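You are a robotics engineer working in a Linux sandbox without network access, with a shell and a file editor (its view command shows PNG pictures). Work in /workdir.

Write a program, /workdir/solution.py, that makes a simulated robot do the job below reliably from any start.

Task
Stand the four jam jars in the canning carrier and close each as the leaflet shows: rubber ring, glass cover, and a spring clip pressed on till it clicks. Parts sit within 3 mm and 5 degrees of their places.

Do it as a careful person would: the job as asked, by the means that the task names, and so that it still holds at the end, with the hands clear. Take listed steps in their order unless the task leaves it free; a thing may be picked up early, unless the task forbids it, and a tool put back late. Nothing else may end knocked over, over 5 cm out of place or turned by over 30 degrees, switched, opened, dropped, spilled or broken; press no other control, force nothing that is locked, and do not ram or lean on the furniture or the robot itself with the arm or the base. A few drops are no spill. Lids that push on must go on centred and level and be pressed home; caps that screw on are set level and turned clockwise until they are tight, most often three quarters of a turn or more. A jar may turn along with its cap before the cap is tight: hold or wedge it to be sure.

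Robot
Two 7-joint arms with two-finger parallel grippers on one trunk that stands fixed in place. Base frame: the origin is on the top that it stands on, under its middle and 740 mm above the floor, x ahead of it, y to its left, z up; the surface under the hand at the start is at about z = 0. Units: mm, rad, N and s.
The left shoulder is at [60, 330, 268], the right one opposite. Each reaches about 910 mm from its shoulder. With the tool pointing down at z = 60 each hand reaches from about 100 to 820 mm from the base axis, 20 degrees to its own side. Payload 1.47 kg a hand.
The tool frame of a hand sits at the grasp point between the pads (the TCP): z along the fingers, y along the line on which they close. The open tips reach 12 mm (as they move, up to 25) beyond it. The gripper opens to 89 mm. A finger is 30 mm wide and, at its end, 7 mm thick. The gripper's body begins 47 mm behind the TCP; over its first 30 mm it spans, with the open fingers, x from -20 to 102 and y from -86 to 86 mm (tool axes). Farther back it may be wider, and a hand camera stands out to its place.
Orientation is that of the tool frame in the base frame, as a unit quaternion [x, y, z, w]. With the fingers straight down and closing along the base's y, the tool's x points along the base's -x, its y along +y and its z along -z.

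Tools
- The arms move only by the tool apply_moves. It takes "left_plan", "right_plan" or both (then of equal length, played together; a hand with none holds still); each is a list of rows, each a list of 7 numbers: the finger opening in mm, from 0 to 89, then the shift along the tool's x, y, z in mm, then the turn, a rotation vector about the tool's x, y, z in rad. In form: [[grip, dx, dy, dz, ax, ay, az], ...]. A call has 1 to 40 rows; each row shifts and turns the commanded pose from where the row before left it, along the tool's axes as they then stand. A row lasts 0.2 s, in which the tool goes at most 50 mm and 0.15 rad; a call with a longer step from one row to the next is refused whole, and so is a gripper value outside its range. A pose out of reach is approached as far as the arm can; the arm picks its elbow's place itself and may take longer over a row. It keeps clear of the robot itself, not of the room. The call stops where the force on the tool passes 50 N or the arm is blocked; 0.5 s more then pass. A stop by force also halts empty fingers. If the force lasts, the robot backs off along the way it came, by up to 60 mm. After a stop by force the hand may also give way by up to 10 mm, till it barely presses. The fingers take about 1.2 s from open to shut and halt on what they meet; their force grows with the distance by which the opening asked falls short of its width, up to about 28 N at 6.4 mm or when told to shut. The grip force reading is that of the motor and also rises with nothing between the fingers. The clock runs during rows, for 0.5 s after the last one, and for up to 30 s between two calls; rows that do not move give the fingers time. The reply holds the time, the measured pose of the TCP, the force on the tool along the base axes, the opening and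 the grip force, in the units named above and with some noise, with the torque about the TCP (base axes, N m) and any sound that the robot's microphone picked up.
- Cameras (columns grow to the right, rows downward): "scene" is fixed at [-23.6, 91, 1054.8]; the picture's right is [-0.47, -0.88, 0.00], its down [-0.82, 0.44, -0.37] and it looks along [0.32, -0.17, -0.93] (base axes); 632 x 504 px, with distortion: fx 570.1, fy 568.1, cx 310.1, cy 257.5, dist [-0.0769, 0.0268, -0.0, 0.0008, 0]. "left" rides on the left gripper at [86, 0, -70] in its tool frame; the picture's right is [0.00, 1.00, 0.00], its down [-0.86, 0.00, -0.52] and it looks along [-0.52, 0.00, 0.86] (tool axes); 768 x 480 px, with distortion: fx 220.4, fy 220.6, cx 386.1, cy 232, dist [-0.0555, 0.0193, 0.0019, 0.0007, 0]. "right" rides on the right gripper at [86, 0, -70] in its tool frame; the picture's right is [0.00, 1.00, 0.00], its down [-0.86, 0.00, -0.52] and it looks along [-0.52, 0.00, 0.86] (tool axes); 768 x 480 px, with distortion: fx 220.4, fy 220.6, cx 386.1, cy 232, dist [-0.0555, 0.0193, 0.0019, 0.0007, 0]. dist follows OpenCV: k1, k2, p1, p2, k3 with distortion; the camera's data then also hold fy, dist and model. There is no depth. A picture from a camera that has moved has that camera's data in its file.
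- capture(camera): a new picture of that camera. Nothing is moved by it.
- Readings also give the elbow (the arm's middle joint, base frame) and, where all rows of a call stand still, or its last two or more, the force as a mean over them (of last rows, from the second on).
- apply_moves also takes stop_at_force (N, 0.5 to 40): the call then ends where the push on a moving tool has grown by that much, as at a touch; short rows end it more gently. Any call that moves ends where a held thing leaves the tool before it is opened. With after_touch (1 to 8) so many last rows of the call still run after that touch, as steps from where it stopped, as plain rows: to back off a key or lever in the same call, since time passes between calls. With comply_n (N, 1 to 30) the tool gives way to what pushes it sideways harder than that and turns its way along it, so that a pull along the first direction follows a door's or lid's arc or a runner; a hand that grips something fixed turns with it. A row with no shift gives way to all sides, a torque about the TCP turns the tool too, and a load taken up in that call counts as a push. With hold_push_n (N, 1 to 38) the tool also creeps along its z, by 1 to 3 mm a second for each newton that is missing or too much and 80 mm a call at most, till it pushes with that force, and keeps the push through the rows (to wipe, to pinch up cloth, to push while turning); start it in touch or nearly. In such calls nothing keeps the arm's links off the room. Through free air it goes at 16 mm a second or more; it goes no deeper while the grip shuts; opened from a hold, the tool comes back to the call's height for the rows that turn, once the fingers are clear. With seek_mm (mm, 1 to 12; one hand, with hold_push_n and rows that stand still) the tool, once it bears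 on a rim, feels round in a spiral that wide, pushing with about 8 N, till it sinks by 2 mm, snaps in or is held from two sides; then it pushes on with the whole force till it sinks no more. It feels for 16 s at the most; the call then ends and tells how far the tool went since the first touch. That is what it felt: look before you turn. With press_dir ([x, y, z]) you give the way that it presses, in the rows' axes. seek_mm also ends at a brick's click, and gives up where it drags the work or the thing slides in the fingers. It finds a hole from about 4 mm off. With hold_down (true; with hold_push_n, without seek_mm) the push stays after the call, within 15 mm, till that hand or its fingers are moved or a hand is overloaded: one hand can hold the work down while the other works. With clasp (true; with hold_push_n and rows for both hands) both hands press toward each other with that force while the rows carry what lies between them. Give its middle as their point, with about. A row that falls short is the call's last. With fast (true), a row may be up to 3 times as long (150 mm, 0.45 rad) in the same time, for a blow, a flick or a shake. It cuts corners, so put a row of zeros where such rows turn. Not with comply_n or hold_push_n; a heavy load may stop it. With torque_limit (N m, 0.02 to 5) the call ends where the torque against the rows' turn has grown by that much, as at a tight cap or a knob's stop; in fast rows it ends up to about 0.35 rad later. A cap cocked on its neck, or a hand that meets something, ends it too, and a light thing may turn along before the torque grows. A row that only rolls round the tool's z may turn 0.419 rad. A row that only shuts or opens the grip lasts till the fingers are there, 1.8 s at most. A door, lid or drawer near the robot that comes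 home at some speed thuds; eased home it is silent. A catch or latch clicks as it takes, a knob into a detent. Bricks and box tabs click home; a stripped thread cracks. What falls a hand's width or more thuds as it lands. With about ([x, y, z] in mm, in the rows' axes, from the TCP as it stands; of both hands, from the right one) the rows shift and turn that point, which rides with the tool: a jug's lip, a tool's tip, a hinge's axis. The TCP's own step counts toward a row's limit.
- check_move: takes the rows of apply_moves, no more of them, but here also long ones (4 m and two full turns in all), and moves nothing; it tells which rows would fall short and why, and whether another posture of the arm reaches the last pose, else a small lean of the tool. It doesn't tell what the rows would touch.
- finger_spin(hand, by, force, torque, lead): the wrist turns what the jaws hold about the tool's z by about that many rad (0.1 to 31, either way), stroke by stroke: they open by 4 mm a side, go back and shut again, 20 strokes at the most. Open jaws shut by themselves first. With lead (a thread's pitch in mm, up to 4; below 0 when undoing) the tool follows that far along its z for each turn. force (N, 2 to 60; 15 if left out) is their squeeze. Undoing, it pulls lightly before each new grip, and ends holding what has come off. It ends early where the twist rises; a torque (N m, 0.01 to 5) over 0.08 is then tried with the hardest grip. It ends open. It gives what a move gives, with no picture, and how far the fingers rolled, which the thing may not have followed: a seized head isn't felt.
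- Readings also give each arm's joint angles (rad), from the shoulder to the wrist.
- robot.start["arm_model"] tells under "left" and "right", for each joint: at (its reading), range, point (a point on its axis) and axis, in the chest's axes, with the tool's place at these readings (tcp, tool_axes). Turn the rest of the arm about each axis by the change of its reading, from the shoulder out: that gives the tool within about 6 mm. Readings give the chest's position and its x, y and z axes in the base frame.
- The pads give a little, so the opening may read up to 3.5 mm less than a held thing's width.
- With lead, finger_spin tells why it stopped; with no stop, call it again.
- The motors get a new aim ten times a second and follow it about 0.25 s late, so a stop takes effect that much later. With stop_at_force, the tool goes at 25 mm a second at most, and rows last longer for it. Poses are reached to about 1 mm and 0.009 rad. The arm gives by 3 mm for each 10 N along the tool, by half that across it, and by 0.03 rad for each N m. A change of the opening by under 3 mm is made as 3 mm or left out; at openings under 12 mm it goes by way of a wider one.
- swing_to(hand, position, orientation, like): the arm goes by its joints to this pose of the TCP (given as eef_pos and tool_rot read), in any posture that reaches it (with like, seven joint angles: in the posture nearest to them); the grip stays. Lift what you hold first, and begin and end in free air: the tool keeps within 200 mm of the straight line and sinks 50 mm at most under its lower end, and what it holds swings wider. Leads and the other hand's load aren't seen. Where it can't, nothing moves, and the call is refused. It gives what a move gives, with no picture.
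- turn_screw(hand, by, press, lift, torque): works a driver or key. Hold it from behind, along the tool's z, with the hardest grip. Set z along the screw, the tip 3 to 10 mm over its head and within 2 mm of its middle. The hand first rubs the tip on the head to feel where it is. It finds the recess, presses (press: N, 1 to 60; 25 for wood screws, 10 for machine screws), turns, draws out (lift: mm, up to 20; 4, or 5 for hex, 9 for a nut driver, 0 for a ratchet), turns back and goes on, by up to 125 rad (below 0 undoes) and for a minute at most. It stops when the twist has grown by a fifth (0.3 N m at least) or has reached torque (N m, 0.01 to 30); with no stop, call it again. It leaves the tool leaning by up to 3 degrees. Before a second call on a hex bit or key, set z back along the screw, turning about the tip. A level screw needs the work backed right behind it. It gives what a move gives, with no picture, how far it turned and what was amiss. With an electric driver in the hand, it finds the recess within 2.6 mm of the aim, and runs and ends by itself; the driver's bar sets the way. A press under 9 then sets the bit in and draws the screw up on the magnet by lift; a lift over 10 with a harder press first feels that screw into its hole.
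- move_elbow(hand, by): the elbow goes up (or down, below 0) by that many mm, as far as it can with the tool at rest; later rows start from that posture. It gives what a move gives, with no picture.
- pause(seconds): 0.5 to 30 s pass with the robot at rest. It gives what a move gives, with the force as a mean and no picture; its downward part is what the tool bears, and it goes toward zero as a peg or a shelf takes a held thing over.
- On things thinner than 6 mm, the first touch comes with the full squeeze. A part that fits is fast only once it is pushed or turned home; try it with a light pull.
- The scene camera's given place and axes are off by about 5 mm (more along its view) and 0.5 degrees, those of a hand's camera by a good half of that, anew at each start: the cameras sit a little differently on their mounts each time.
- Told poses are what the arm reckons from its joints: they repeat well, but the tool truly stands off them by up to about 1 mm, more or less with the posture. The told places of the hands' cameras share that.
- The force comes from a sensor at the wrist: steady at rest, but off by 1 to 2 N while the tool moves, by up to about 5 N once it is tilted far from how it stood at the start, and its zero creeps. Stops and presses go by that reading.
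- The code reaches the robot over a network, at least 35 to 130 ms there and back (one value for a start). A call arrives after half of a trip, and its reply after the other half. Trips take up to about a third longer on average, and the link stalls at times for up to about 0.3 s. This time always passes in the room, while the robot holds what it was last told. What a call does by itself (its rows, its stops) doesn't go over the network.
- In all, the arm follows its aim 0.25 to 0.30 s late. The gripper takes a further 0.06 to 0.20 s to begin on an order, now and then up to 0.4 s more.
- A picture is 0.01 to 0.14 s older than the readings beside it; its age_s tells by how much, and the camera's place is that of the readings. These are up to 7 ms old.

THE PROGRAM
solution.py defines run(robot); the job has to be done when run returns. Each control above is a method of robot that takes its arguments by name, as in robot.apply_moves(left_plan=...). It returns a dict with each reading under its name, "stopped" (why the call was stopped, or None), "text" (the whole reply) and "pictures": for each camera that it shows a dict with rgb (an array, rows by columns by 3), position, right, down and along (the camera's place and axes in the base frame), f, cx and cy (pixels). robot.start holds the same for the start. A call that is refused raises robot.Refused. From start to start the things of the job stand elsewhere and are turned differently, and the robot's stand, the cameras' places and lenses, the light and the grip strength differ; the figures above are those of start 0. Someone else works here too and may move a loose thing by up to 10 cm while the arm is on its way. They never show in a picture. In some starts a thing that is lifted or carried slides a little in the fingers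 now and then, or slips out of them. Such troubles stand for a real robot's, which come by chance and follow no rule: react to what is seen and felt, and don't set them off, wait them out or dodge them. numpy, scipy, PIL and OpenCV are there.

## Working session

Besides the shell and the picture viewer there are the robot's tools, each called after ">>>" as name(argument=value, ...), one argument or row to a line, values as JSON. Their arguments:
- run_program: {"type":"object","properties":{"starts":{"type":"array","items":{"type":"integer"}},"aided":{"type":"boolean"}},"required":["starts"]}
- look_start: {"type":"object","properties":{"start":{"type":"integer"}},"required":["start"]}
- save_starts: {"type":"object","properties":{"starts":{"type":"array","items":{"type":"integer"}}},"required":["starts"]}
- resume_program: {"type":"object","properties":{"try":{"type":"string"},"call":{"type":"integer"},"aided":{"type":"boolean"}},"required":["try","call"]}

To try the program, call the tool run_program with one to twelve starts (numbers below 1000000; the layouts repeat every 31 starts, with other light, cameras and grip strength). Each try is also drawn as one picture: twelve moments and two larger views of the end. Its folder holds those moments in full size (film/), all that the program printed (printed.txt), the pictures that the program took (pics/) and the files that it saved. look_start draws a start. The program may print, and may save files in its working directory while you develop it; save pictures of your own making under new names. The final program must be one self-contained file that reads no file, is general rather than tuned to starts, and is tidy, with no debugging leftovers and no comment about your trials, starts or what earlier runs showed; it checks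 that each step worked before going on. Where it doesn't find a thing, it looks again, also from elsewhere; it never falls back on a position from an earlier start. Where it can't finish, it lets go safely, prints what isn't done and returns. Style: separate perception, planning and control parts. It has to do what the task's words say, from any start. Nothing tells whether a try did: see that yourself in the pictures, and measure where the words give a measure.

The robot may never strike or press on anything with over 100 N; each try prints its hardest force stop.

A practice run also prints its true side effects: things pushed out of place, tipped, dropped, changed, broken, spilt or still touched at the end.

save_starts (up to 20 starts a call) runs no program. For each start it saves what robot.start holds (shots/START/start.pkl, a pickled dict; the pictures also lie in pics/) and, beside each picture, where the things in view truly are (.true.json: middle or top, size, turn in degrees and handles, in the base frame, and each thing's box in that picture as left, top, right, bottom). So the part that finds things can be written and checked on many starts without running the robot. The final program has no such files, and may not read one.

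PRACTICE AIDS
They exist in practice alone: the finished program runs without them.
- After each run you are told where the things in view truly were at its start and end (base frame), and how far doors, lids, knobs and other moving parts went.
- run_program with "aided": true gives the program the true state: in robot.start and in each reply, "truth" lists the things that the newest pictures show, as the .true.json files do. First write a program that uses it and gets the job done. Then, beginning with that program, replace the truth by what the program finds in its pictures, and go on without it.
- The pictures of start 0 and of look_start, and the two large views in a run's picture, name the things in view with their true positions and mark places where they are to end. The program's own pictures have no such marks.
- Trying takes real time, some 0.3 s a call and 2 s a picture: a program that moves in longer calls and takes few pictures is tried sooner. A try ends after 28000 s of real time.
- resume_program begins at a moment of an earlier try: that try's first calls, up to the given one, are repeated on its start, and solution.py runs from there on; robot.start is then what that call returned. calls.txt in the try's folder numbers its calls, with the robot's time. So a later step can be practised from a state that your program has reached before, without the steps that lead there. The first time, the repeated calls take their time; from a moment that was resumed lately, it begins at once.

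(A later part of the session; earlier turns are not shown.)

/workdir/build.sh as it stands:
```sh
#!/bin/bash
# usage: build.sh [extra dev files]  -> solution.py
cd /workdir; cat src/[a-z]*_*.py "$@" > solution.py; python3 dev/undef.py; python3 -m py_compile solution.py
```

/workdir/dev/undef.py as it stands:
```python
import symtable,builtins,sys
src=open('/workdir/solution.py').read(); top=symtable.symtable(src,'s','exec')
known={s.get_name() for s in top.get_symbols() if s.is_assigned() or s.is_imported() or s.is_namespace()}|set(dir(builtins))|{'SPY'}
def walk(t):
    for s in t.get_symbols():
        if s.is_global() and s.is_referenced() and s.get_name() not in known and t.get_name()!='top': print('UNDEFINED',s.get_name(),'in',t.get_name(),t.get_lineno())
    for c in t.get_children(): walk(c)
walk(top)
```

```bash
cd /workdir; ./build.sh; python3 dev/lint.py; grep -n '.\{121,\}' src/*.py; cp -r src /tmp/src_036; md5sum solution.py; wc -l solution.py
```

```text
unused run
82e3611040a1ce42cd5a02ccfafa3344  solution.py
2341 solution.py
```

>>> run_program(
  starts=[218,219,220,221,222,223,224,225,226,227,228,229],
)

```text
start 218: the program ran to its end; ended at 1408 s after 1046 calls; force stops 0; side effects: none; picture: runs/036_start218/film.png
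truly, at the start (base frame, mm): canning carrier middle [278.0, 40.0, 33.0], turned 117.0 degrees; fresh jam jar middle [273.0, 281.0, 38.0], turned 66.0 degrees; rubber sealing ring middle [280.0, -155.0, 17.0], turned -90.0 degrees; glass cover middle [91.0, 154.0, 6.0], turned 6.0 degrees; fresh jam jar middle [470.0, 51.0, 38.0], turned -61.0 degrees; rubber sealing ring middle [280.0, -245.0, 17.0], turned -90.0 degrees; glass cover middle [331.0, 452.0, 6.0], turned 69.0 degrees; fresh jam jar middle [487.0, 236.0, 38.0], turned 21.0 degrees; rubber sealing ring middle [370.0, -155.0, 17.0], turned -90.0 degrees; glass cover middle [372.0, 250.0, 6.0], turned -17.0 degrees; fresh jam jar middle [523.0, 383.0, 38.0], turned -23.0 degrees; rubber sealing ring middle [370.0, -245.0, 17.0], turned -90.0 degrees; glass cover middle [196.0, 421.0, 6.0], turned -50.0 degrees; spring clip middle [429.0, -374.0, 7.0], turned -61.0 degrees; spring clip middle [313.0, -415.0, 7.0], turned -133.0 degrees; spring clip middle [177.0, -196.0, 7.0], turned -35.0 degrees
truly, at the end (base frame, mm): canning carrier middle [278.0, 40.0, 33.0], turned 117.0 degrees; fresh jam jar middle [220.0, 58.0, 43.0], turned 62.0 degrees; rubber sealing ring middle [255.0, -22.0, 75.0], turned -63.0 degrees; glass cover middle [296.0, 98.0, 82.0], turned 18.0 degrees; fresh jam jar middle [297.0, 99.0, 43.0], turned -77.0 degrees; rubber sealing ring middle [330.0, 19.0, 75.0], turned -62.0 degrees; glass cover middle [260.0, -20.0, 82.0], turned -70.0 degrees; fresh jam jar middle [335.0, 21.0, 43.0], turned -11.0 degrees; rubber sealing ring middle [215.0, 56.0, 75.0], turned -63.0 degrees; glass cover middle [334.0, 21.0, 82.0], turned -6.0 degrees; fresh jam jar middle [260.0, -19.0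, 43.0], turned -27.0 degrees; rubber sealing ring middle [292.0, 96.0, 75.0], turned -62.0 degrees; glass cover middle [219.0, 58.0, 82.0], turned -99.0 degrees; spring clip middle [297.0, 99.0, 82.0], turned -63.0 degrees; spring clip middle [260.0, -19.0, 82.0], turned -65.0 degrees; spring clip middle [335.0, 21.0, 82.0], turned -63.0 degrees

start 219: the program ran to its end; ended at 1467 s after 1116 calls; force stops 0; side effects: none; picture: runs/036_start219/film.png
truly, at the start (base frame, mm): canning carrier middle [284.0, 26.0, 33.0], turned -147.0 degrees; fresh jam jar middle [209.0, 423.0, 38.0], turned 106.0 degrees; rubber sealing ring middle [287.0, -170.0, 17.0], turned -91.0 degrees; glass cover middle [499.0, 180.0, 6.0], turned 43.0 degrees; fresh jam jar middle [482.0, 346.0, 38.0], turned 169.0 degrees; rubber sealing ring middle [281.0, -244.0, 17.0], turned -89.0 degrees; glass cover middle [282.0, 529.0, 6.0], turned -80.0 degrees; fresh jam jar middle [370.0, 253.0, 38.0], turned 62.0 degrees; rubber sealing ring middle [370.0, -155.0, 17.0], turned -90.0 degrees; glass cover middle [192.0, 253.0, 6.0], turned -173.0 degrees; fresh jam jar middle [348.0, 347.0, 38.0], turned 36.0 degrees; rubber sealing ring middle [369.0, -240.0, 17.0], turned -92.0 degrees; glass cover middle [505.0, 71.0, 6.0], turned -32.0 degrees; spring clip middle [579.0, -169.0, 7.0], turned 19.0 degrees; spring clip middle [460.0, -397.0, 7.0], turned 176.0 degrees; spring clip middle [490.0, -37.0, 7.0], turned 87.0 degrees
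truly, at the end (base frame, mm): canning carrier middle [284.0, 26.0, 33.0], turned -147.0 degrees; fresh jam jar middle [343.0, 14.0, 43.0], turned 125.0 degrees; rubber sealing ring middle [340.0, 19.0, 75.0], turned -146.0 degrees; glass cover middle [224.0, 36.0, 82.0], turned 0.0 degrees; fresh jam jar middle [296.0, 86.0, 43.0], turned 142.0 degrees; rubber sealing ring middle [221.0, 41.0, 75.0], turned -147.0 degrees; glass cover middle [273.0, -33.0, 82.0], turned -137.0 degrees; fresh jam jar middle [272.0, -33.0, 43.0], turned 66.0 degrees; rubber sealing ring middle [269.0, -29.0, 75.0], turned -147.0 degrees; glass cover middle [295.0, 87.0, 82.0], turned -109.0 degrees; fresh jam jar middle [225.0, 37.0, 43.0], turned -66.0 degrees; rubber sealing ring middle [293.0, 90.0, 75.0], turned -146.0 degrees; glass cover middle [344.0, 14.0, 82.0], turned -104.0 degrees; spring clip middle [272.0, -33.0, 82.0], turned -147.0 degrees; spring clip middle [225.0, 37.0, 82.0], turned 34.0 degrees; spring clip middle [343.0, 14.0, 82.0], turned -147.0 degrees

start 220: the program ran to its end; ended at 1149 s after 897 calls; force stops 0; side effects: none; picture: runs/036_start220/film.png
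truly, at the start (base frame, mm): canning carrier middle [330.0, 50.0, 33.0], turned -90.0 degrees; fresh jam jar middle [173.0, 511.0, 38.0], turned -122.0 degrees; rubber sealing ring middle [284.0, -157.0, 17.0], turned -93.0 degrees; glass cover middle [161.0, 116.0, 6.0], turned -25.0 degrees; fresh jam jar middle [478.0, 419.0, 38.0], turned -28.0 degrees; rubber sealing ring middle [280.0, -245.0, 17.0], turned -90.0 degrees; glass cover middle [296.0, 306.0, 6.0], turned -32.0 degrees; fresh jam jar middle [403.0, 265.0, 38.0], turned 23.0 degrees; rubber sealing ring middle [370.0, -155.0, 17.0], turned -90.0 degrees; glass cover middle [522.0, 65.0, 6.0], turned 144.0 degrees; fresh jam jar middle [516.0, 266.0, 38.0], turned 178.0 degrees; rubber sealing ring middle [370.0, -245.0, 17.0], turned -90.0 degrees; glass cover middle [235.0, 391.0, 6.0], turned -84.0 degrees; spring clip middle [389.0, -410.0, 7.0], turned -64.0 degrees; spring clip middle [534.0, -267.0, 7.0], turned -96.0 degrees; spring clip middle [231.0, -382.0, 7.0], turned -177.0 degrees
truly, at the end (base frame, mm): canning carrier middle [330.0, 50.0, 33.0], turned -90.0 degrees; fresh jam jar middle [286.0, 93.0, 43.0], turned 167.0 degrees; rubber sealing ring middle [366.0, 6.0, 75.0], turned -90.0 degrees; glass cover middle [371.0, 7.0, 82.0], turned -10.0 degrees; fresh jam jar middle [286.0, 7.0, 43.0], turned -103.0 degrees; rubber sealing ring middle [281.0, 92.0, 75.0], turned -89.0 degrees; glass cover middle [285.0, 92.0, 82.0], turned -77.0 degrees; fresh jam jar middle [372.0, 92.0, 43.0], turned -8.0 degrees; rubber sealing ring middle [367.0, 92.0, 75.0], turned -89.0 degrees; glass cover middle [372.0, 92.0, 82.0], turned 144.0 degrees; fresh jam jar middle [372.0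, 6.0, 43.0], turned 59.0 degrees; rubber sealing ring middle [281.0, 6.0, 75.0], turned -91.0 degrees; glass cover middle [286.0, 6.0, 82.0], turned -54.0 degrees; spring clip middle [372.0, 6.0, 82.0], turned -90.0 degrees; spring clip middle [372.0, 92.0, 82.0], turned -90.0 degrees; spring clip middle [286.0, 93.0, 82.0], turned -90.0 degrees

start 221: the program ran to its end; ended at 1399 s after 1129 calls; force stops 0; side effects: none; picture: runs/036_start221/film.png
truly, at the start (base frame, mm): canning carrier middle [285.0, -80.0, 33.0], turned 95.0 degrees; fresh jam jar middle [105.0, 203.0, 38.0], turned 175.0 degrees; rubber sealing ring middle [285.0, -263.0, 17.0], turned -97.0 degrees; glass cover middle [247.0, 322.0, 6.0], turned 171.0 degrees; fresh jam jar middle [532.0, 285.0, 38.0], turned 133.0 degrees; rubber sealing ring middle [280.0, -342.0, 17.0], turned -89.0 degrees; glass cover middle [182.0, 95.0, 6.0], turned 15.0 degrees; fresh jam jar middle [515.0, 130.0, 38.0], turned -87.0 degrees; rubber sealing ring middle [369.0, -258.0, 17.0], turned -91.0 degrees; glass cover middle [482.0, -89.0, 6.0], turned -89.0 degrees; fresh jam jar middle [302.0, 119.0, 38.0], turned 179.0 degrees; rubber sealing ring middle [370.0, -345.0, 17.0], turned -90.0 degrees; glass cover middle [298.0, 406.0, 6.0], turned 148.0 degrees; spring clip middle [566.0, -376.0, 7.0], turned 88.0 degrees; spring clip middle [501.0, -465.0, 7.0], turned 163.0 degrees; spring clip middle [178.0, -512.0, 7.0], turned -25.0 degrees
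truly, at the end (base frame, mm): canning carrier middle [285.0, -80.0, 33.0], turned 95.0 degrees; fresh jam jar middle [331.0, -118.0, 43.0], turned -105.0 degrees; rubber sealing ring middle [326.0, -118.0, 75.0], turned -86.0 degrees; glass cover middle [237.0, -42.0, 82.0], turned 141.0 degrees; fresh jam jar middle [246.0, -127.0, 43.0], turned 63.0 degrees; rubber sealing ring middle [233.0, -41.0, 75.0], turned -85.0 degrees; glass cover middle [330.0, -118.0, 82.0], turned 37.0 degrees; fresh jam jar middle [238.0, -41.0, 43.0], turned 174.0 degrees; rubber sealing ring middle [318.0, -34.0, 75.0], turned -85.0 degrees; glass cover middle [322.0, -34.0, 82.0], turned -85.0 degrees; fresh jam jar middle [323.0, -34.0, 43.0], turned 171.0 degrees; rubber sealing ring middle [241.0, -128.0, 75.0], turned -85.0 degrees; glass cover middle [245.0, -128.0, 82.0], turned 94.0 degrees; spring clip middle [246.0, -127.0, 82.0], turned -85.0 degrees; spring clip middle [331.0, -118.0, 82.0], turned -85.0 degrees; spring clip middle [323.0, -34.0, 82.0], turned 95.0 degrees

start 222: the program ran to its end; ended at 1029 s after 848 calls; force stops 0; side effects: none; picture: runs/036_start222/film.png
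truly, at the start (base frame, mm): canning carrier middle [300.0, -48.0, 33.0], turned 158.0 degrees; fresh jam jar middle [437.0, 138.0, 38.0], turned 122.0 degrees; rubber sealing ring middle [280.0, -255.0, 17.0], turned -90.0 degrees; glass cover middle [507.0, -98.0, 6.0], turned -23.0 degrees; fresh jam jar middle [272.0, 172.0, 38.0], turned -41.0 degrees; rubber sealing ring middle [280.0, -345.0, 17.0], turned -90.0 degrees; glass cover middle [542.0, 116.0, 6.0], turned -166.0 degrees; fresh jam jar middle [527.0, 210.0, 38.0], turned 169.0 degrees; rubber sealing ring middle [370.0, -255.0, 17.0], turned -90.0 degrees; glass cover middle [355.0, 125.0, 6.0], turned -90.0 degrees; fresh jam jar middle [379.0, 295.0, 38.0], turned -79.0 degrees; rubber sealing ring middle [371.0, -340.0, 17.0], turned -92.0 degrees; glass cover middle [491.0, 400.0, 6.0], turned -32.0 degrees; spring clip middle [177.0, -288.0, 7.0], turned -92.0 degrees; spring clip middle [528.0, -215.0, 7.0], turned -107.0 degrees; spring clip middle [587.0, -363.0, 7.0], turned -154.0 degrees
truly, at the end (base frame, mm): canning carrier middle [300.0, -48.0, 33.0], turned 158.0 degrees; fresh jam jar middle [356.0, -23.0, 43.0], turned 101.0 degrees; rubber sealing ring middle [327.0, -99.0, 75.0], turned 158.0 degrees; glass cover middle [243.0, -71.0, 82.0], turned -29.0 degrees; fresh jam jar middle [277.0, 8.0, 43.0], turned 11.0 degrees; rubber sealing ring middle [279.0, 13.0, 75.0], turned 158.0 degrees; glass cover middle [325.0, -104.0, 82.0], turned 173.0 degrees; fresh jam jar middle [244.0, -71.0, 43.0], turned 119.0 degrees; rubber sealing ring middle [246.0, -66.0, 75.0], turned 158.0 degrees; glass cover middle [277.0, 7.0, 82.0], turned -37.0 degrees; fresh jam jar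 middle [325.0, -103.0, 43.0], turned -56.0 degrees; rubber sealing ring middle [358.0, -18.0, 75.0], turned 159.0 degrees; glass cover middle [357.0, -22.0, 82.0], turned -113.0 degrees; spring clip middle [356.0, -23.0, 82.0], turned 158.0 degrees; spring clip middle [325.0, -103.0, 82.0], turned 158.0 degrees; spring clip middle [244.0, -71.0, 82.0], turned 158.0 degrees

start 223: the program ran to its end; ended at 1719 s after 1217 calls; force stops 0; side effects: none; picture: runs/036_start223/film.png
truly, at the start (base frame, mm): canning carrier middle [264.0, -265.0, 33.0], turned -8.0 degrees; fresh jam jar middle [273.0, -98.0, 38.0], turned 53.0 degrees; rubber sealing ring middle [284.0, -461.0, 17.0], turned -94.0 degrees; glass cover middle [617.0, -47.0, 6.0], turned -56.0 degrees; fresh jam jar middle [414.0, 116.0, 38.0], turned 164.0 degrees; rubber sealing ring middle [280.0, -545.0, 17.0], turned -90.0 degrees; glass cover middle [207.0, 207.0, 6.0], turned 48.0 degrees; fresh jam jar middle [433.0, -139.0, 38.0], turned -84.0 degrees; rubber sealing ring middle [370.0, -455.0, 17.0], turned -90.0 degrees; glass cover middle [305.0, 77.0, 6.0], turned 30.0 degrees; fresh jam jar middle [462.0, 5.0, 38.0], turned 12.0 degrees; rubber sealing ring middle [370.0, -545.0, 17.0], turned -90.0 degrees; glass cover middle [105.0, 31.0, 6.0], turned -56.0 degrees; spring clip middle [485.0, -451.0, 7.0], turned -160.0 degrees; spring clip middle [497.0, -574.0, 7.0], turned -98.0 degrees; spring clip middle [448.0, -280.0, 7.0], turned -85.0 degrees
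truly, at the end (base frame, mm): canning carrier middle [264.0, -265.0, 33.0], turned -8.0 degrees; fresh jam jar middle [215.0, -300.0, 43.0], turned 76.0 degrees; rubber sealing ring middle [312.0, -233.0, 75.0], turned -8.0 degrees; glass cover middle [228.0, -216.0, 82.0], turned -19.0 degrees; fresh jam jar middle [313.0, -228.0, 43.0], turned 125.0 degrees; rubber sealing ring middle [300.0, -320.0, 75.0], turned -8.0 degrees; glass cover middle [312.0, -228.0, 82.0], turned -81.0 degrees; fresh jam jar middle [300.0, -315.0, 43.0], turned -180.0 degrees; rubber sealing ring middle [228.0, -221.0, 75.0], turned -8.0 degrees; glass cover middle [300.0, -315.0, 82.0], turned 6.0 degrees; fresh jam jar middle [228.0, -217.0, 43.0], turned -86.0 degrees; rubber sealing ring middle [215.0, -305.0, 75.0], turned -7.0 degrees; glass cover middle [215.0, -300.0, 82.0], turned -18.0 degrees; spring clip middle [215.0, -300.0, 82.0], turned 172.0 degrees; spring clip middle [313.0, -228.0, 82.0], turned -9.0 degrees; spring clip middle [300.0, -315.0, 82.0], turned -8.0 degrees

start 224: the program ran to its end; ended at 1314 s after 1029 calls; force stops 0; side effects: none; picture: runs/036_start224/film.png
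truly, at the start (base frame, mm): canning carrier middle [194.0, 5.0, 33.0], turned -22.0 degrees; fresh jam jar middle [340.0, 293.0, 38.0], turned -89.0 degrees; rubber sealing ring middle [230.0, -215.0, 17.0], turned -90.0 degrees; glass cover middle [280.0, 203.0, 6.0], turned 137.0 degrees; fresh jam jar middle [377.0, 370.0, 38.0], turned 73.0 degrees; rubber sealing ring middle [228.0, -289.0, 17.0], turned -90.0 degrees; glass cover middle [28.0, 215.0, 6.0], turned 10.0 degrees; fresh jam jar middle [385.0, 92.0, 38.0], turned -83.0 degrees; rubber sealing ring middle [320.0, -205.0, 17.0], turned -90.0 degrees; glass cover middle [387.0, 170.0, 6.0], turned 93.0 degrees; fresh jam jar middle [524.0, 255.0, 38.0], turned -106.0 degrees; rubber sealing ring middle [321.0, -287.0, 17.0], turned -88.0 degrees; glass cover middle [470.0, 59.0, 6.0], turned 23.0 degrees; spring clip middle [375.0, -446.0, 7.0], turned -17.0 degrees; spring clip middle [383.0, -8.0, 7.0], turned 84.0 degrees; spring clip middle [417.0, -250.0, 7.0], turned 70.0 degrees
truly, at the end (base frame, mm): canning carrier middle [194.0, 5.0, 33.0], turned -22.0 degrees; fresh jam jar middle [138.0, -18.0, 43.0], turned -124.0 degrees; rubber sealing ring middle [220.0, -47.0, 75.0], turned 159.0 degrees; glass cover middle [218.0, -52.0, 82.0], turned 101.0 degrees; fresh jam jar middle [219.0, -51.0, 43.0], turned -99.0 degrees; rubber sealing ring middle [252.0, 33.0, 75.0], turned 159.0 degrees; glass cover middle [169.0, 61.0, 82.0], turned 48.0 degrees; fresh jam jar middle [169.0, 61.0, 43.0], turned -91.0 degrees; rubber sealing ring middle [170.0, 65.0, 75.0], turned 158.0 degrees; glass cover middle [250.0, 27.0, 82.0], turned 57.0 degrees; fresh jam jar middle [250.0, 28.0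, 43.0], turned -147.0 degrees; rubber sealing ring middle [140.0, -14.0, 75.0], turned 159.0 degrees; glass cover middle [138.0, -18.0, 82.0], turned -13.0 degrees; spring clip middle [169.0, 61.0, 82.0], turned -21.0 degrees; spring clip middle [219.0, -51.0, 82.0], turned 159.0 degrees; spring clip middle [250.0, 28.0, 82.0], turned -22.0 degrees

start 225: the program ran to its end; ended at 1215 s after 985 calls; force stops 0; side effects: none; picture: runs/036_start225/film.png
truly, at the start (base frame, mm): canning carrier middle [371.0, 42.0, 33.0], turned -93.0 degrees; fresh jam jar middle [158.0, 381.0, 38.0], turned 145.0 degrees; rubber sealing ring middle [283.0, -159.0, 17.0], turned -95.0 degrees; glass cover middle [240.0, 239.0, 6.0], turned -60.0 degrees; fresh jam jar middle [461.0, 382.0, 38.0], turned 77.0 degrees; rubber sealing ring middle [290.0, -243.0, 17.0], turned -88.0 degrees; glass cover middle [191.0, 150.0, 6.0], turned -110.0 degrees; fresh jam jar middle [445.0, 264.0, 38.0], turned 159.0 degrees; rubber sealing ring middle [372.0, -156.0, 17.0], turned -90.0 degrees; glass cover middle [556.0, 203.0, 6.0], turned -100.0 degrees; fresh jam jar middle [329.0, 201.0, 38.0], turned 161.0 degrees; rubber sealing ring middle [370.0, -245.0, 17.0], turned -90.0 degrees; glass cover middle [541.0, 113.0, 6.0], turned 9.0 degrees; spring clip middle [387.0, -412.0, 7.0], turned 30.0 degrees; spring clip middle [130.0, -195.0, 7.0], turned 66.0 degrees; spring clip middle [552.0, -244.0, 7.0], turned 31.0 degrees
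truly, at the end (base frame, mm): canning carrier middle [371.0, 43.0, 33.0], turned -93.0 degrees; fresh jam jar middle [329.0, 87.0, 43.0], turned -8.0 degrees; rubber sealing ring middle [405.0, -4.0, 75.0], turned -94.0 degrees; glass cover middle [324.0, 1.0, 82.0], turned -86.0 degrees; fresh jam jar middle [410.0, -4.0, 43.0], turned 103.0 degrees; rubber sealing ring middle [324.0, 88.0, 75.0], turned -93.0 degrees; glass cover middle [328.0, 87.0, 82.0], turned -143.0 degrees; fresh jam jar middle [324.0, 1.0, 43.0], turned 124.0 degrees; rubber sealing ring middle [411.0, 84.0, 75.0], turned -93.0 degrees; glass cover middle [410.0, -4.0, 82.0], turned 166.0 degrees; fresh jam jar middle [416.0, 84.0, 43.0], turned 159.0 degrees; rubber sealing ring middle [319.0, 2.0, 75.0], turned -93.0 degrees; glass cover middle [416.0, 84.0, 82.0], turned 7.0 degrees; spring clip middle [416.0, 84.0, 82.0], turned -93.0 degrees; spring clip middle [329.0, 87.0, 82.0], turned 87.0 degrees; spring clip middle [410.0, -4.0, 82.0], turned -93.0 degrees

start 226: the program ran to its end; ended at 1452 s after 1098 calls; force stops 0; side effects: none; picture: runs/036_start226/film.png
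truly, at the start (base frame, mm): canning carrier middle [290.0, -288.0, 33.0], turned -16.0 degrees; fresh jam jar middle [293.0, 180.0, 38.0], turned -172.0 degrees; rubber sealing ring middle [283.0, -471.0, 17.0], turned -86.0 degrees; glass cover middle [439.0, 177.0, 6.0], turned 62.0 degrees; fresh jam jar middle [298.0, -87.0, 38.0], turned -90.0 degrees; rubber sealing ring middle [280.0, -545.0, 17.0], turned -90.0 degrees; glass cover middle [91.0, 129.0, 6.0], turned -167.0 degrees; fresh jam jar middle [330.0, -5.0, 38.0], turned 90.0 degrees; rubber sealing ring middle [370.0, -455.0, 17.0], turned -90.0 degrees; glass cover middle [195.0, -95.0, 6.0], turned 26.0 degrees; fresh jam jar middle [466.0, -30.0, 38.0], turned 165.0 degrees; rubber sealing ring middle [370.0, -545.0, 17.0], turned -90.0 degrees; glass cover middle [284.0, 80.0, 6.0], turned 168.0 degrees; spring clip middle [181.0, -599.0, 7.0], turned -175.0 degrees; spring clip middle [475.0, -443.0, 7.0], turned -94.0 degrees; spring clip middle [298.0, -716.0, 7.0], turned 109.0 degrees
truly, at the end (base frame, mm): canning carrier middle [290.0, -288.0, 33.0], turned -16.0 degrees; fresh jam jar middle [237.0, -317.0, 43.0], turned 142.0 degrees; glass cover middle [319.0, -342.0, 82.0], turned 30.0 degrees; fresh jam jar middle [259.0, -236.0, 43.0], turned -162.0 degrees; glass cover middle [237.0, -317.0, 82.0], turned 157.0 degrees; fresh jam jar middle [319.0, -342.0, 43.0], turned 75.0 degrees; glass cover middle [342.0, -261.0, 82.0], turned -95.0 degrees; fresh jam jar middle [343.0, -260.0, 43.0], turned 152.0 degrees; rubber sealing ring middle [237.0, -321.0, 75.0], turned -15.0 degrees; glass cover middle [259.0, -236.0, 82.0], turned 139.0 degrees; spring clip middle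 [259.0, -236.0, 82.0], turned 166.0 degrees; spring clip middle [319.0, -342.0, 82.0], turned 164.0 degrees; spring clip middle [237.0, -317.0, 82.0], turned -16.0 degrees; spring clip middle [343.0, -260.0, 82.0], turned -16.0 degrees

start 227: the program ran to its end; ended at 1252 s after 972 calls; force stops 0; side effects: none; picture: runs/036_start227/film.png
truly, at the start (base frame, mm): canning carrier middle [267.0, -58.0, 33.0], turned -175.0 degrees; rubber sealing ring middle [282.0, -259.0, 17.0], turned -94.0 degrees; glass cover middle [257.0, 179.0, 6.0], turned -141.0 degrees; fresh jam jar middle [372.0, 243.0, 38.0], turned -137.0 degrees; rubber sealing ring middle [280.0, -345.0, 17.0], turned -90.0 degrees; glass cover middle [334.0, 402.0, 6.0], turned 99.0 degrees; fresh jam jar middle [522.0, 268.0, 38.0], turned 6.0 degrees; rubber sealing ring middle [370.0, -255.0, 17.0], turned -90.0 degrees; glass cover middle [176.0, 307.0, 6.0], turned 7.0 degrees; fresh jam jar middle [464.0, -51.0, 38.0], turned 53.0 degrees; rubber sealing ring middle [370.0, -345.0, 17.0], turned -90.0 degrees; glass cover middle [443.0, 51.0, 6.0], turned 121.0 degrees; spring clip middle [118.0, -498.0, 7.0], turned -80.0 degrees; spring clip middle [479.0, -186.0, 7.0], turned -117.0 degrees; spring clip middle [340.0, -464.0, 7.0], turned -92.0 degrees; spring clip middle [163.0, -246.0, 7.0], turned 85.0 degrees
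truly, at the end (base frame, mm): canning carrier middle [267.0, -58.0, 33.0], turned -175.0 degrees; fresh jam jar middle [313.0, -97.0, 43.0], turned 174.0 degrees; rubber sealing ring middle [220.0, -23.0, 75.0], turned 7.0 degrees; glass cover middle [227.0, -103.0, 82.0], turned -165.0 degrees; fresh jam jar middle [305.0, -12.0, 43.0], turned -177.0 degrees; rubber sealing ring middle [305.0, -17.0, 75.0], turned 5.0 degrees; glass cover middle [305.0, -13.0, 82.0], turned 43.0 degrees; fresh jam jar middle [220.0, -19.0, 43.0], turned -106.0 degrees; rubber sealing ring middle [313.0, -102.0, 75.0], turned 5.0 degrees; glass cover middle [312.0, -98.0, 82.0], turned -17.0 degrees; fresh jam jar middle [227.0, -104.0, 43.0], turned 43.0 degrees; rubber sealing ring middle [227.0, -109.0, 75.0], turned 5.0 degrees; glass cover middle [220.0, -18.0, 82.0], turned 128.0 degrees; spring clip middle [305.0, -12.0, 82.0], turned -175.0 degrees; spring clip middle [220.0, -19.0, 82.0], turned -173.0 degrees; spring clip middle [313.0, -97.0, 82.0], turned -175.0 degrees

start 228: the program ran to its end; ended at 1537 s after 1264 calls; force stops 2, the hardest at 50 N; side effects: none; picture: runs/036_start228/film.png
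truly, at the start (base frame, mm): canning carrier middle [330.0, -250.0, 33.0], turned -90.0 degrees; fresh jam jar middle [242.0, 207.0, 38.0], turned 75.0 degrees; rubber sealing ring middle [284.0, -457.0, 17.0], turned -87.0 degrees; glass cover middle [113.0, -17.0, 6.0], turned 134.0 degrees; fresh jam jar middle [519.0, 44.0, 38.0], turned 44.0 degrees; rubber sealing ring middle [281.0, -541.0, 17.0], turned -90.0 degrees; glass cover middle [398.0, 175.0, 6.0], turned -140.0 degrees; fresh jam jar middle [520.0, -92.0, 38.0], turned 162.0 degrees; rubber sealing ring middle [370.0, -455.0, 17.0], turned -90.0 degrees; glass cover middle [417.0, -93.0, 6.0], turned -86.0 degrees; fresh jam jar middle [496.0, -224.0, 38.0], turned -111.0 degrees; rubber sealing ring middle [370.0, -545.0, 17.0], turned -90.0 degrees; glass cover middle [316.0, -44.0, 6.0], turned -137.0 degrees; spring clip middle [375.0, -664.0, 7.0], turned 152.0 degrees; spring clip middle [163.0, -312.0, 7.0], turned -89.0 degrees; spring clip middle [130.0, -596.0, 7.0], turned -67.0 degrees
truly, at the end (base frame, mm): canning carrier middle [330.0, -250.0, 33.0], turned -90.0 degrees; fresh jam jar middle [287.0, -206.0, 43.0], turned 30.0 degrees; rubber sealing ring middle [367.0, -205.0, 75.0], turned -91.0 degrees; glass cover middle [285.0, -292.0, 82.0], turned -147.0 degrees; fresh jam jar middle [372.0, -206.0, 43.0], turned 8.0 degrees; rubber sealing ring middle [281.0, -291.0, 75.0], turned -90.0 degrees; glass cover middle [371.0, -205.0, 82.0], turned -156.0 degrees; fresh jam jar middle [372.0, -292.0, 43.0], turned -178.0 degrees; rubber sealing ring middle [367.0, -292.0, 75.0], turned -91.0 degrees; glass cover middle [287.0, -205.0, 82.0], turned -71.0 degrees;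 fresh jam jar middle [286.0, -292.0, 43.0], turned -170.0 degrees; rubber sealing ring middle [282.0, -205.0, 75.0], turned -90.0 degrees; glass cover middle [372.0, -293.0, 82.0], turned -137.0 degrees; spring clip middle [286.0, -292.0, 82.0], turned -90.0 degrees; spring clip middle [372.0, -206.0, 82.0], turned -91.0 degrees; spring clip middle [287.0, -206.0, 82.0], turned -90.0 degrees

start 229: the program ran to its end; ended at 2209 s after 1489 calls; force stops 0; side effects: none; picture: runs/036_start229/film.png
truly, at the start (base frame, mm): canning carrier middle [267.0, -157.0, 33.0], turned 18.0 degrees; fresh jam jar middle [380.0, 165.0, 38.0], turned -14.0 degrees; rubber sealing ring middle [279.0, -371.0, 17.0], turned -89.0 degrees; glass cover middle [70.0, 159.0, 6.0], turned -93.0 degrees; fresh jam jar middle [455.0, 20.0, 38.0], turned -174.0 degrees; rubber sealing ring middle [280.0, -445.0, 17.0], turned -90.0 degrees; glass cover middle [270.0, 50.0, 6.0], turned -27.0 degrees; fresh jam jar middle [399.0, 347.0, 38.0], turned -64.0 degrees; rubber sealing ring middle [370.0, -355.0, 17.0], turned -90.0 degrees; glass cover middle [485.0, 209.0, 6.0], turned -6.0 degrees; fresh jam jar middle [161.0, 28.0, 38.0], turned 138.0 degrees; rubber sealing ring middle [371.0, -438.0, 17.0], turned -92.0 degrees; glass cover middle [373.0, 12.0, 6.0], turned 89.0 degrees; spring clip middle [114.0, -455.0, 7.0], turned 99.0 degrees; spring clip middle [355.0, -555.0, 7.0], turned 42.0 degrees; spring clip middle [518.0, -199.0, 7.0], turned -66.0 degrees
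truly, at the end (base frame, mm): canning carrier middle [267.0, -157.0, 33.0], turned 18.0 degrees; fresh jam jar middle [239.0, -212.0, 43.0], turned -25.0 degrees; rubber sealing ring middle [297.0, -108.0, 75.0], turned 18.0 degrees; glass cover middle [239.0, -211.0, 82.0], turned -75.0 degrees; fresh jam jar middle [212.0, -131.0, 43.0], turned 116.0 degrees; rubber sealing ring middle [214.0, -136.0, 75.0], turned 18.0 degrees; glass cover middle [211.0, -131.0, 82.0], turned -23.0 degrees; fresh jam jar middle [296.0, -103.0, 43.0], turned -101.0 degrees; rubber sealing ring middle [322.0, -190.0, 75.0], turned 18.0 degrees; glass cover middle [320.0, -184.0, 82.0], turned 13.0 degrees; fresh jam jar middle [321.0, -185.0, 43.0], turned 52.0 degrees; rubber sealing ring middle [240.0, -217.0, 75.0], turned 17.0 degrees; glass cover middle [295.0, -102.0, 82.0], turned 107.0 degrees; spring clip middle [321.0, -185.0, 82.0], turned 18.0 degrees; spring clip middle [296.0, -103.0, 82.0], turned -162.0 degrees; spring clip middle [212.0, -131.0, 82.0], turned -162.0 degrees
Not done, because no clip was found that can be brought to its place. Not in place: 1 of the clips.
```

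```bash
cd /workdir; cat dev/ends.py; cat dev/plain.py; cat dev/pp.py; python3 dev/ends.py 036 218:278,40,117 219:284,26,-147 220:330,50,-90 221:285,-80,95 222:300,-48,158 223:264,-265,-8 224:194,5,-22 225:371,43,-93 226:290,-288,-16 227:267,-58,-175 228:330,-250,-90 229:267,-157,18
```

```text
"ends.py RUNNO start:x,y,yaw ... : the last close views of the carrier, seen from above, handles left and right"
import sys,glob,json,os
sys.path.insert(0,'/workdir/dev')
from vw import *
ims=[]
for a in sys.argv[2:]:
    n,c=a.split(':'); x,y,yaw=map(float,c.split(','))
    F=sorted(glob.glob(f'/workdir/runs/{sys.argv[1]}_start{n}/pics/*_[lr]*.png'),key=lambda f:int(os.path.basename(f).split('_')[0]))[-4:]
    for f in (F[1],F[3]):
        p=json.load(open(f[:-3]+'json')); p['rgb']=cv2.imread(f)[...,::-1]
        im=Cam(p).ortho((x,y),88,100,0.5,yaw); cv2.putText(im,n,(4,20),0,0.7,(0,255,255),2); ims.append(im)
grid(ims,4,'a.png')
"plain.py RUN [from to]: where the hand was at each picture of a run without hooks"
import sys,glob,json,os,numpy as np
F=sorted(glob.glob(f'/workdir/runs/{sys.argv[1]}/pics/*_[lr]*.json'),key=lambda f:int(os.path.basename(f).split('_')[0]))
a,b=(map(int,sys.argv[2:4]) if len(sys.argv)>2 else (0,1e9)); out=[]
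for f in F:
    n=int(os.path.basename(f).split('_')[0])
    if a<=n<=b and 'true' not in f:
        p=json.load(open(f)); y=np.array(p['right']); d=np.array(p['down']); al=np.array(p['along'])
        x=-0.86*d-0.52*al; z=-0.52*d+0.86*al; t=np.array(p['position'])-86*x/np.linalg.norm(x)+70*z/np.linalg.norm(z)
        out.append('%d%s(%d,%d,%d)'%(n,os.path.basename(f).split('_')[1][0],*t))
print(' '.join(out))
"pp.py RUN x,y,z half n n n...: crops of the pictures round a point"
import sys,glob,json,os
sys.path.insert(0,'/workdir/dev')
from vw import *
c=np.array(eval(sys.argv[2]),float); half=int(sys.argv[3]); ims=[]
for n in sys.argv[4:]:
    f=glob.glob(f'/workdir/runs/{sys.argv[1]}/pics/{int(n):03d}_*.png')[0]
    p=json.load(open(f[:-3]+'json')); p['rgb']=cv2.imread(f)[...,::-1]; C=Cam(p)
    im=zoom(cv2.getRectSubPix(C.im,(2*half,2*half),tuple(map(float,C.proj(c)))),200/half); cv2.putText(im,n,(4,20),0,0.7,(0,255,255),2); ims.append(im)
grid(ims,4,'a.png')
```

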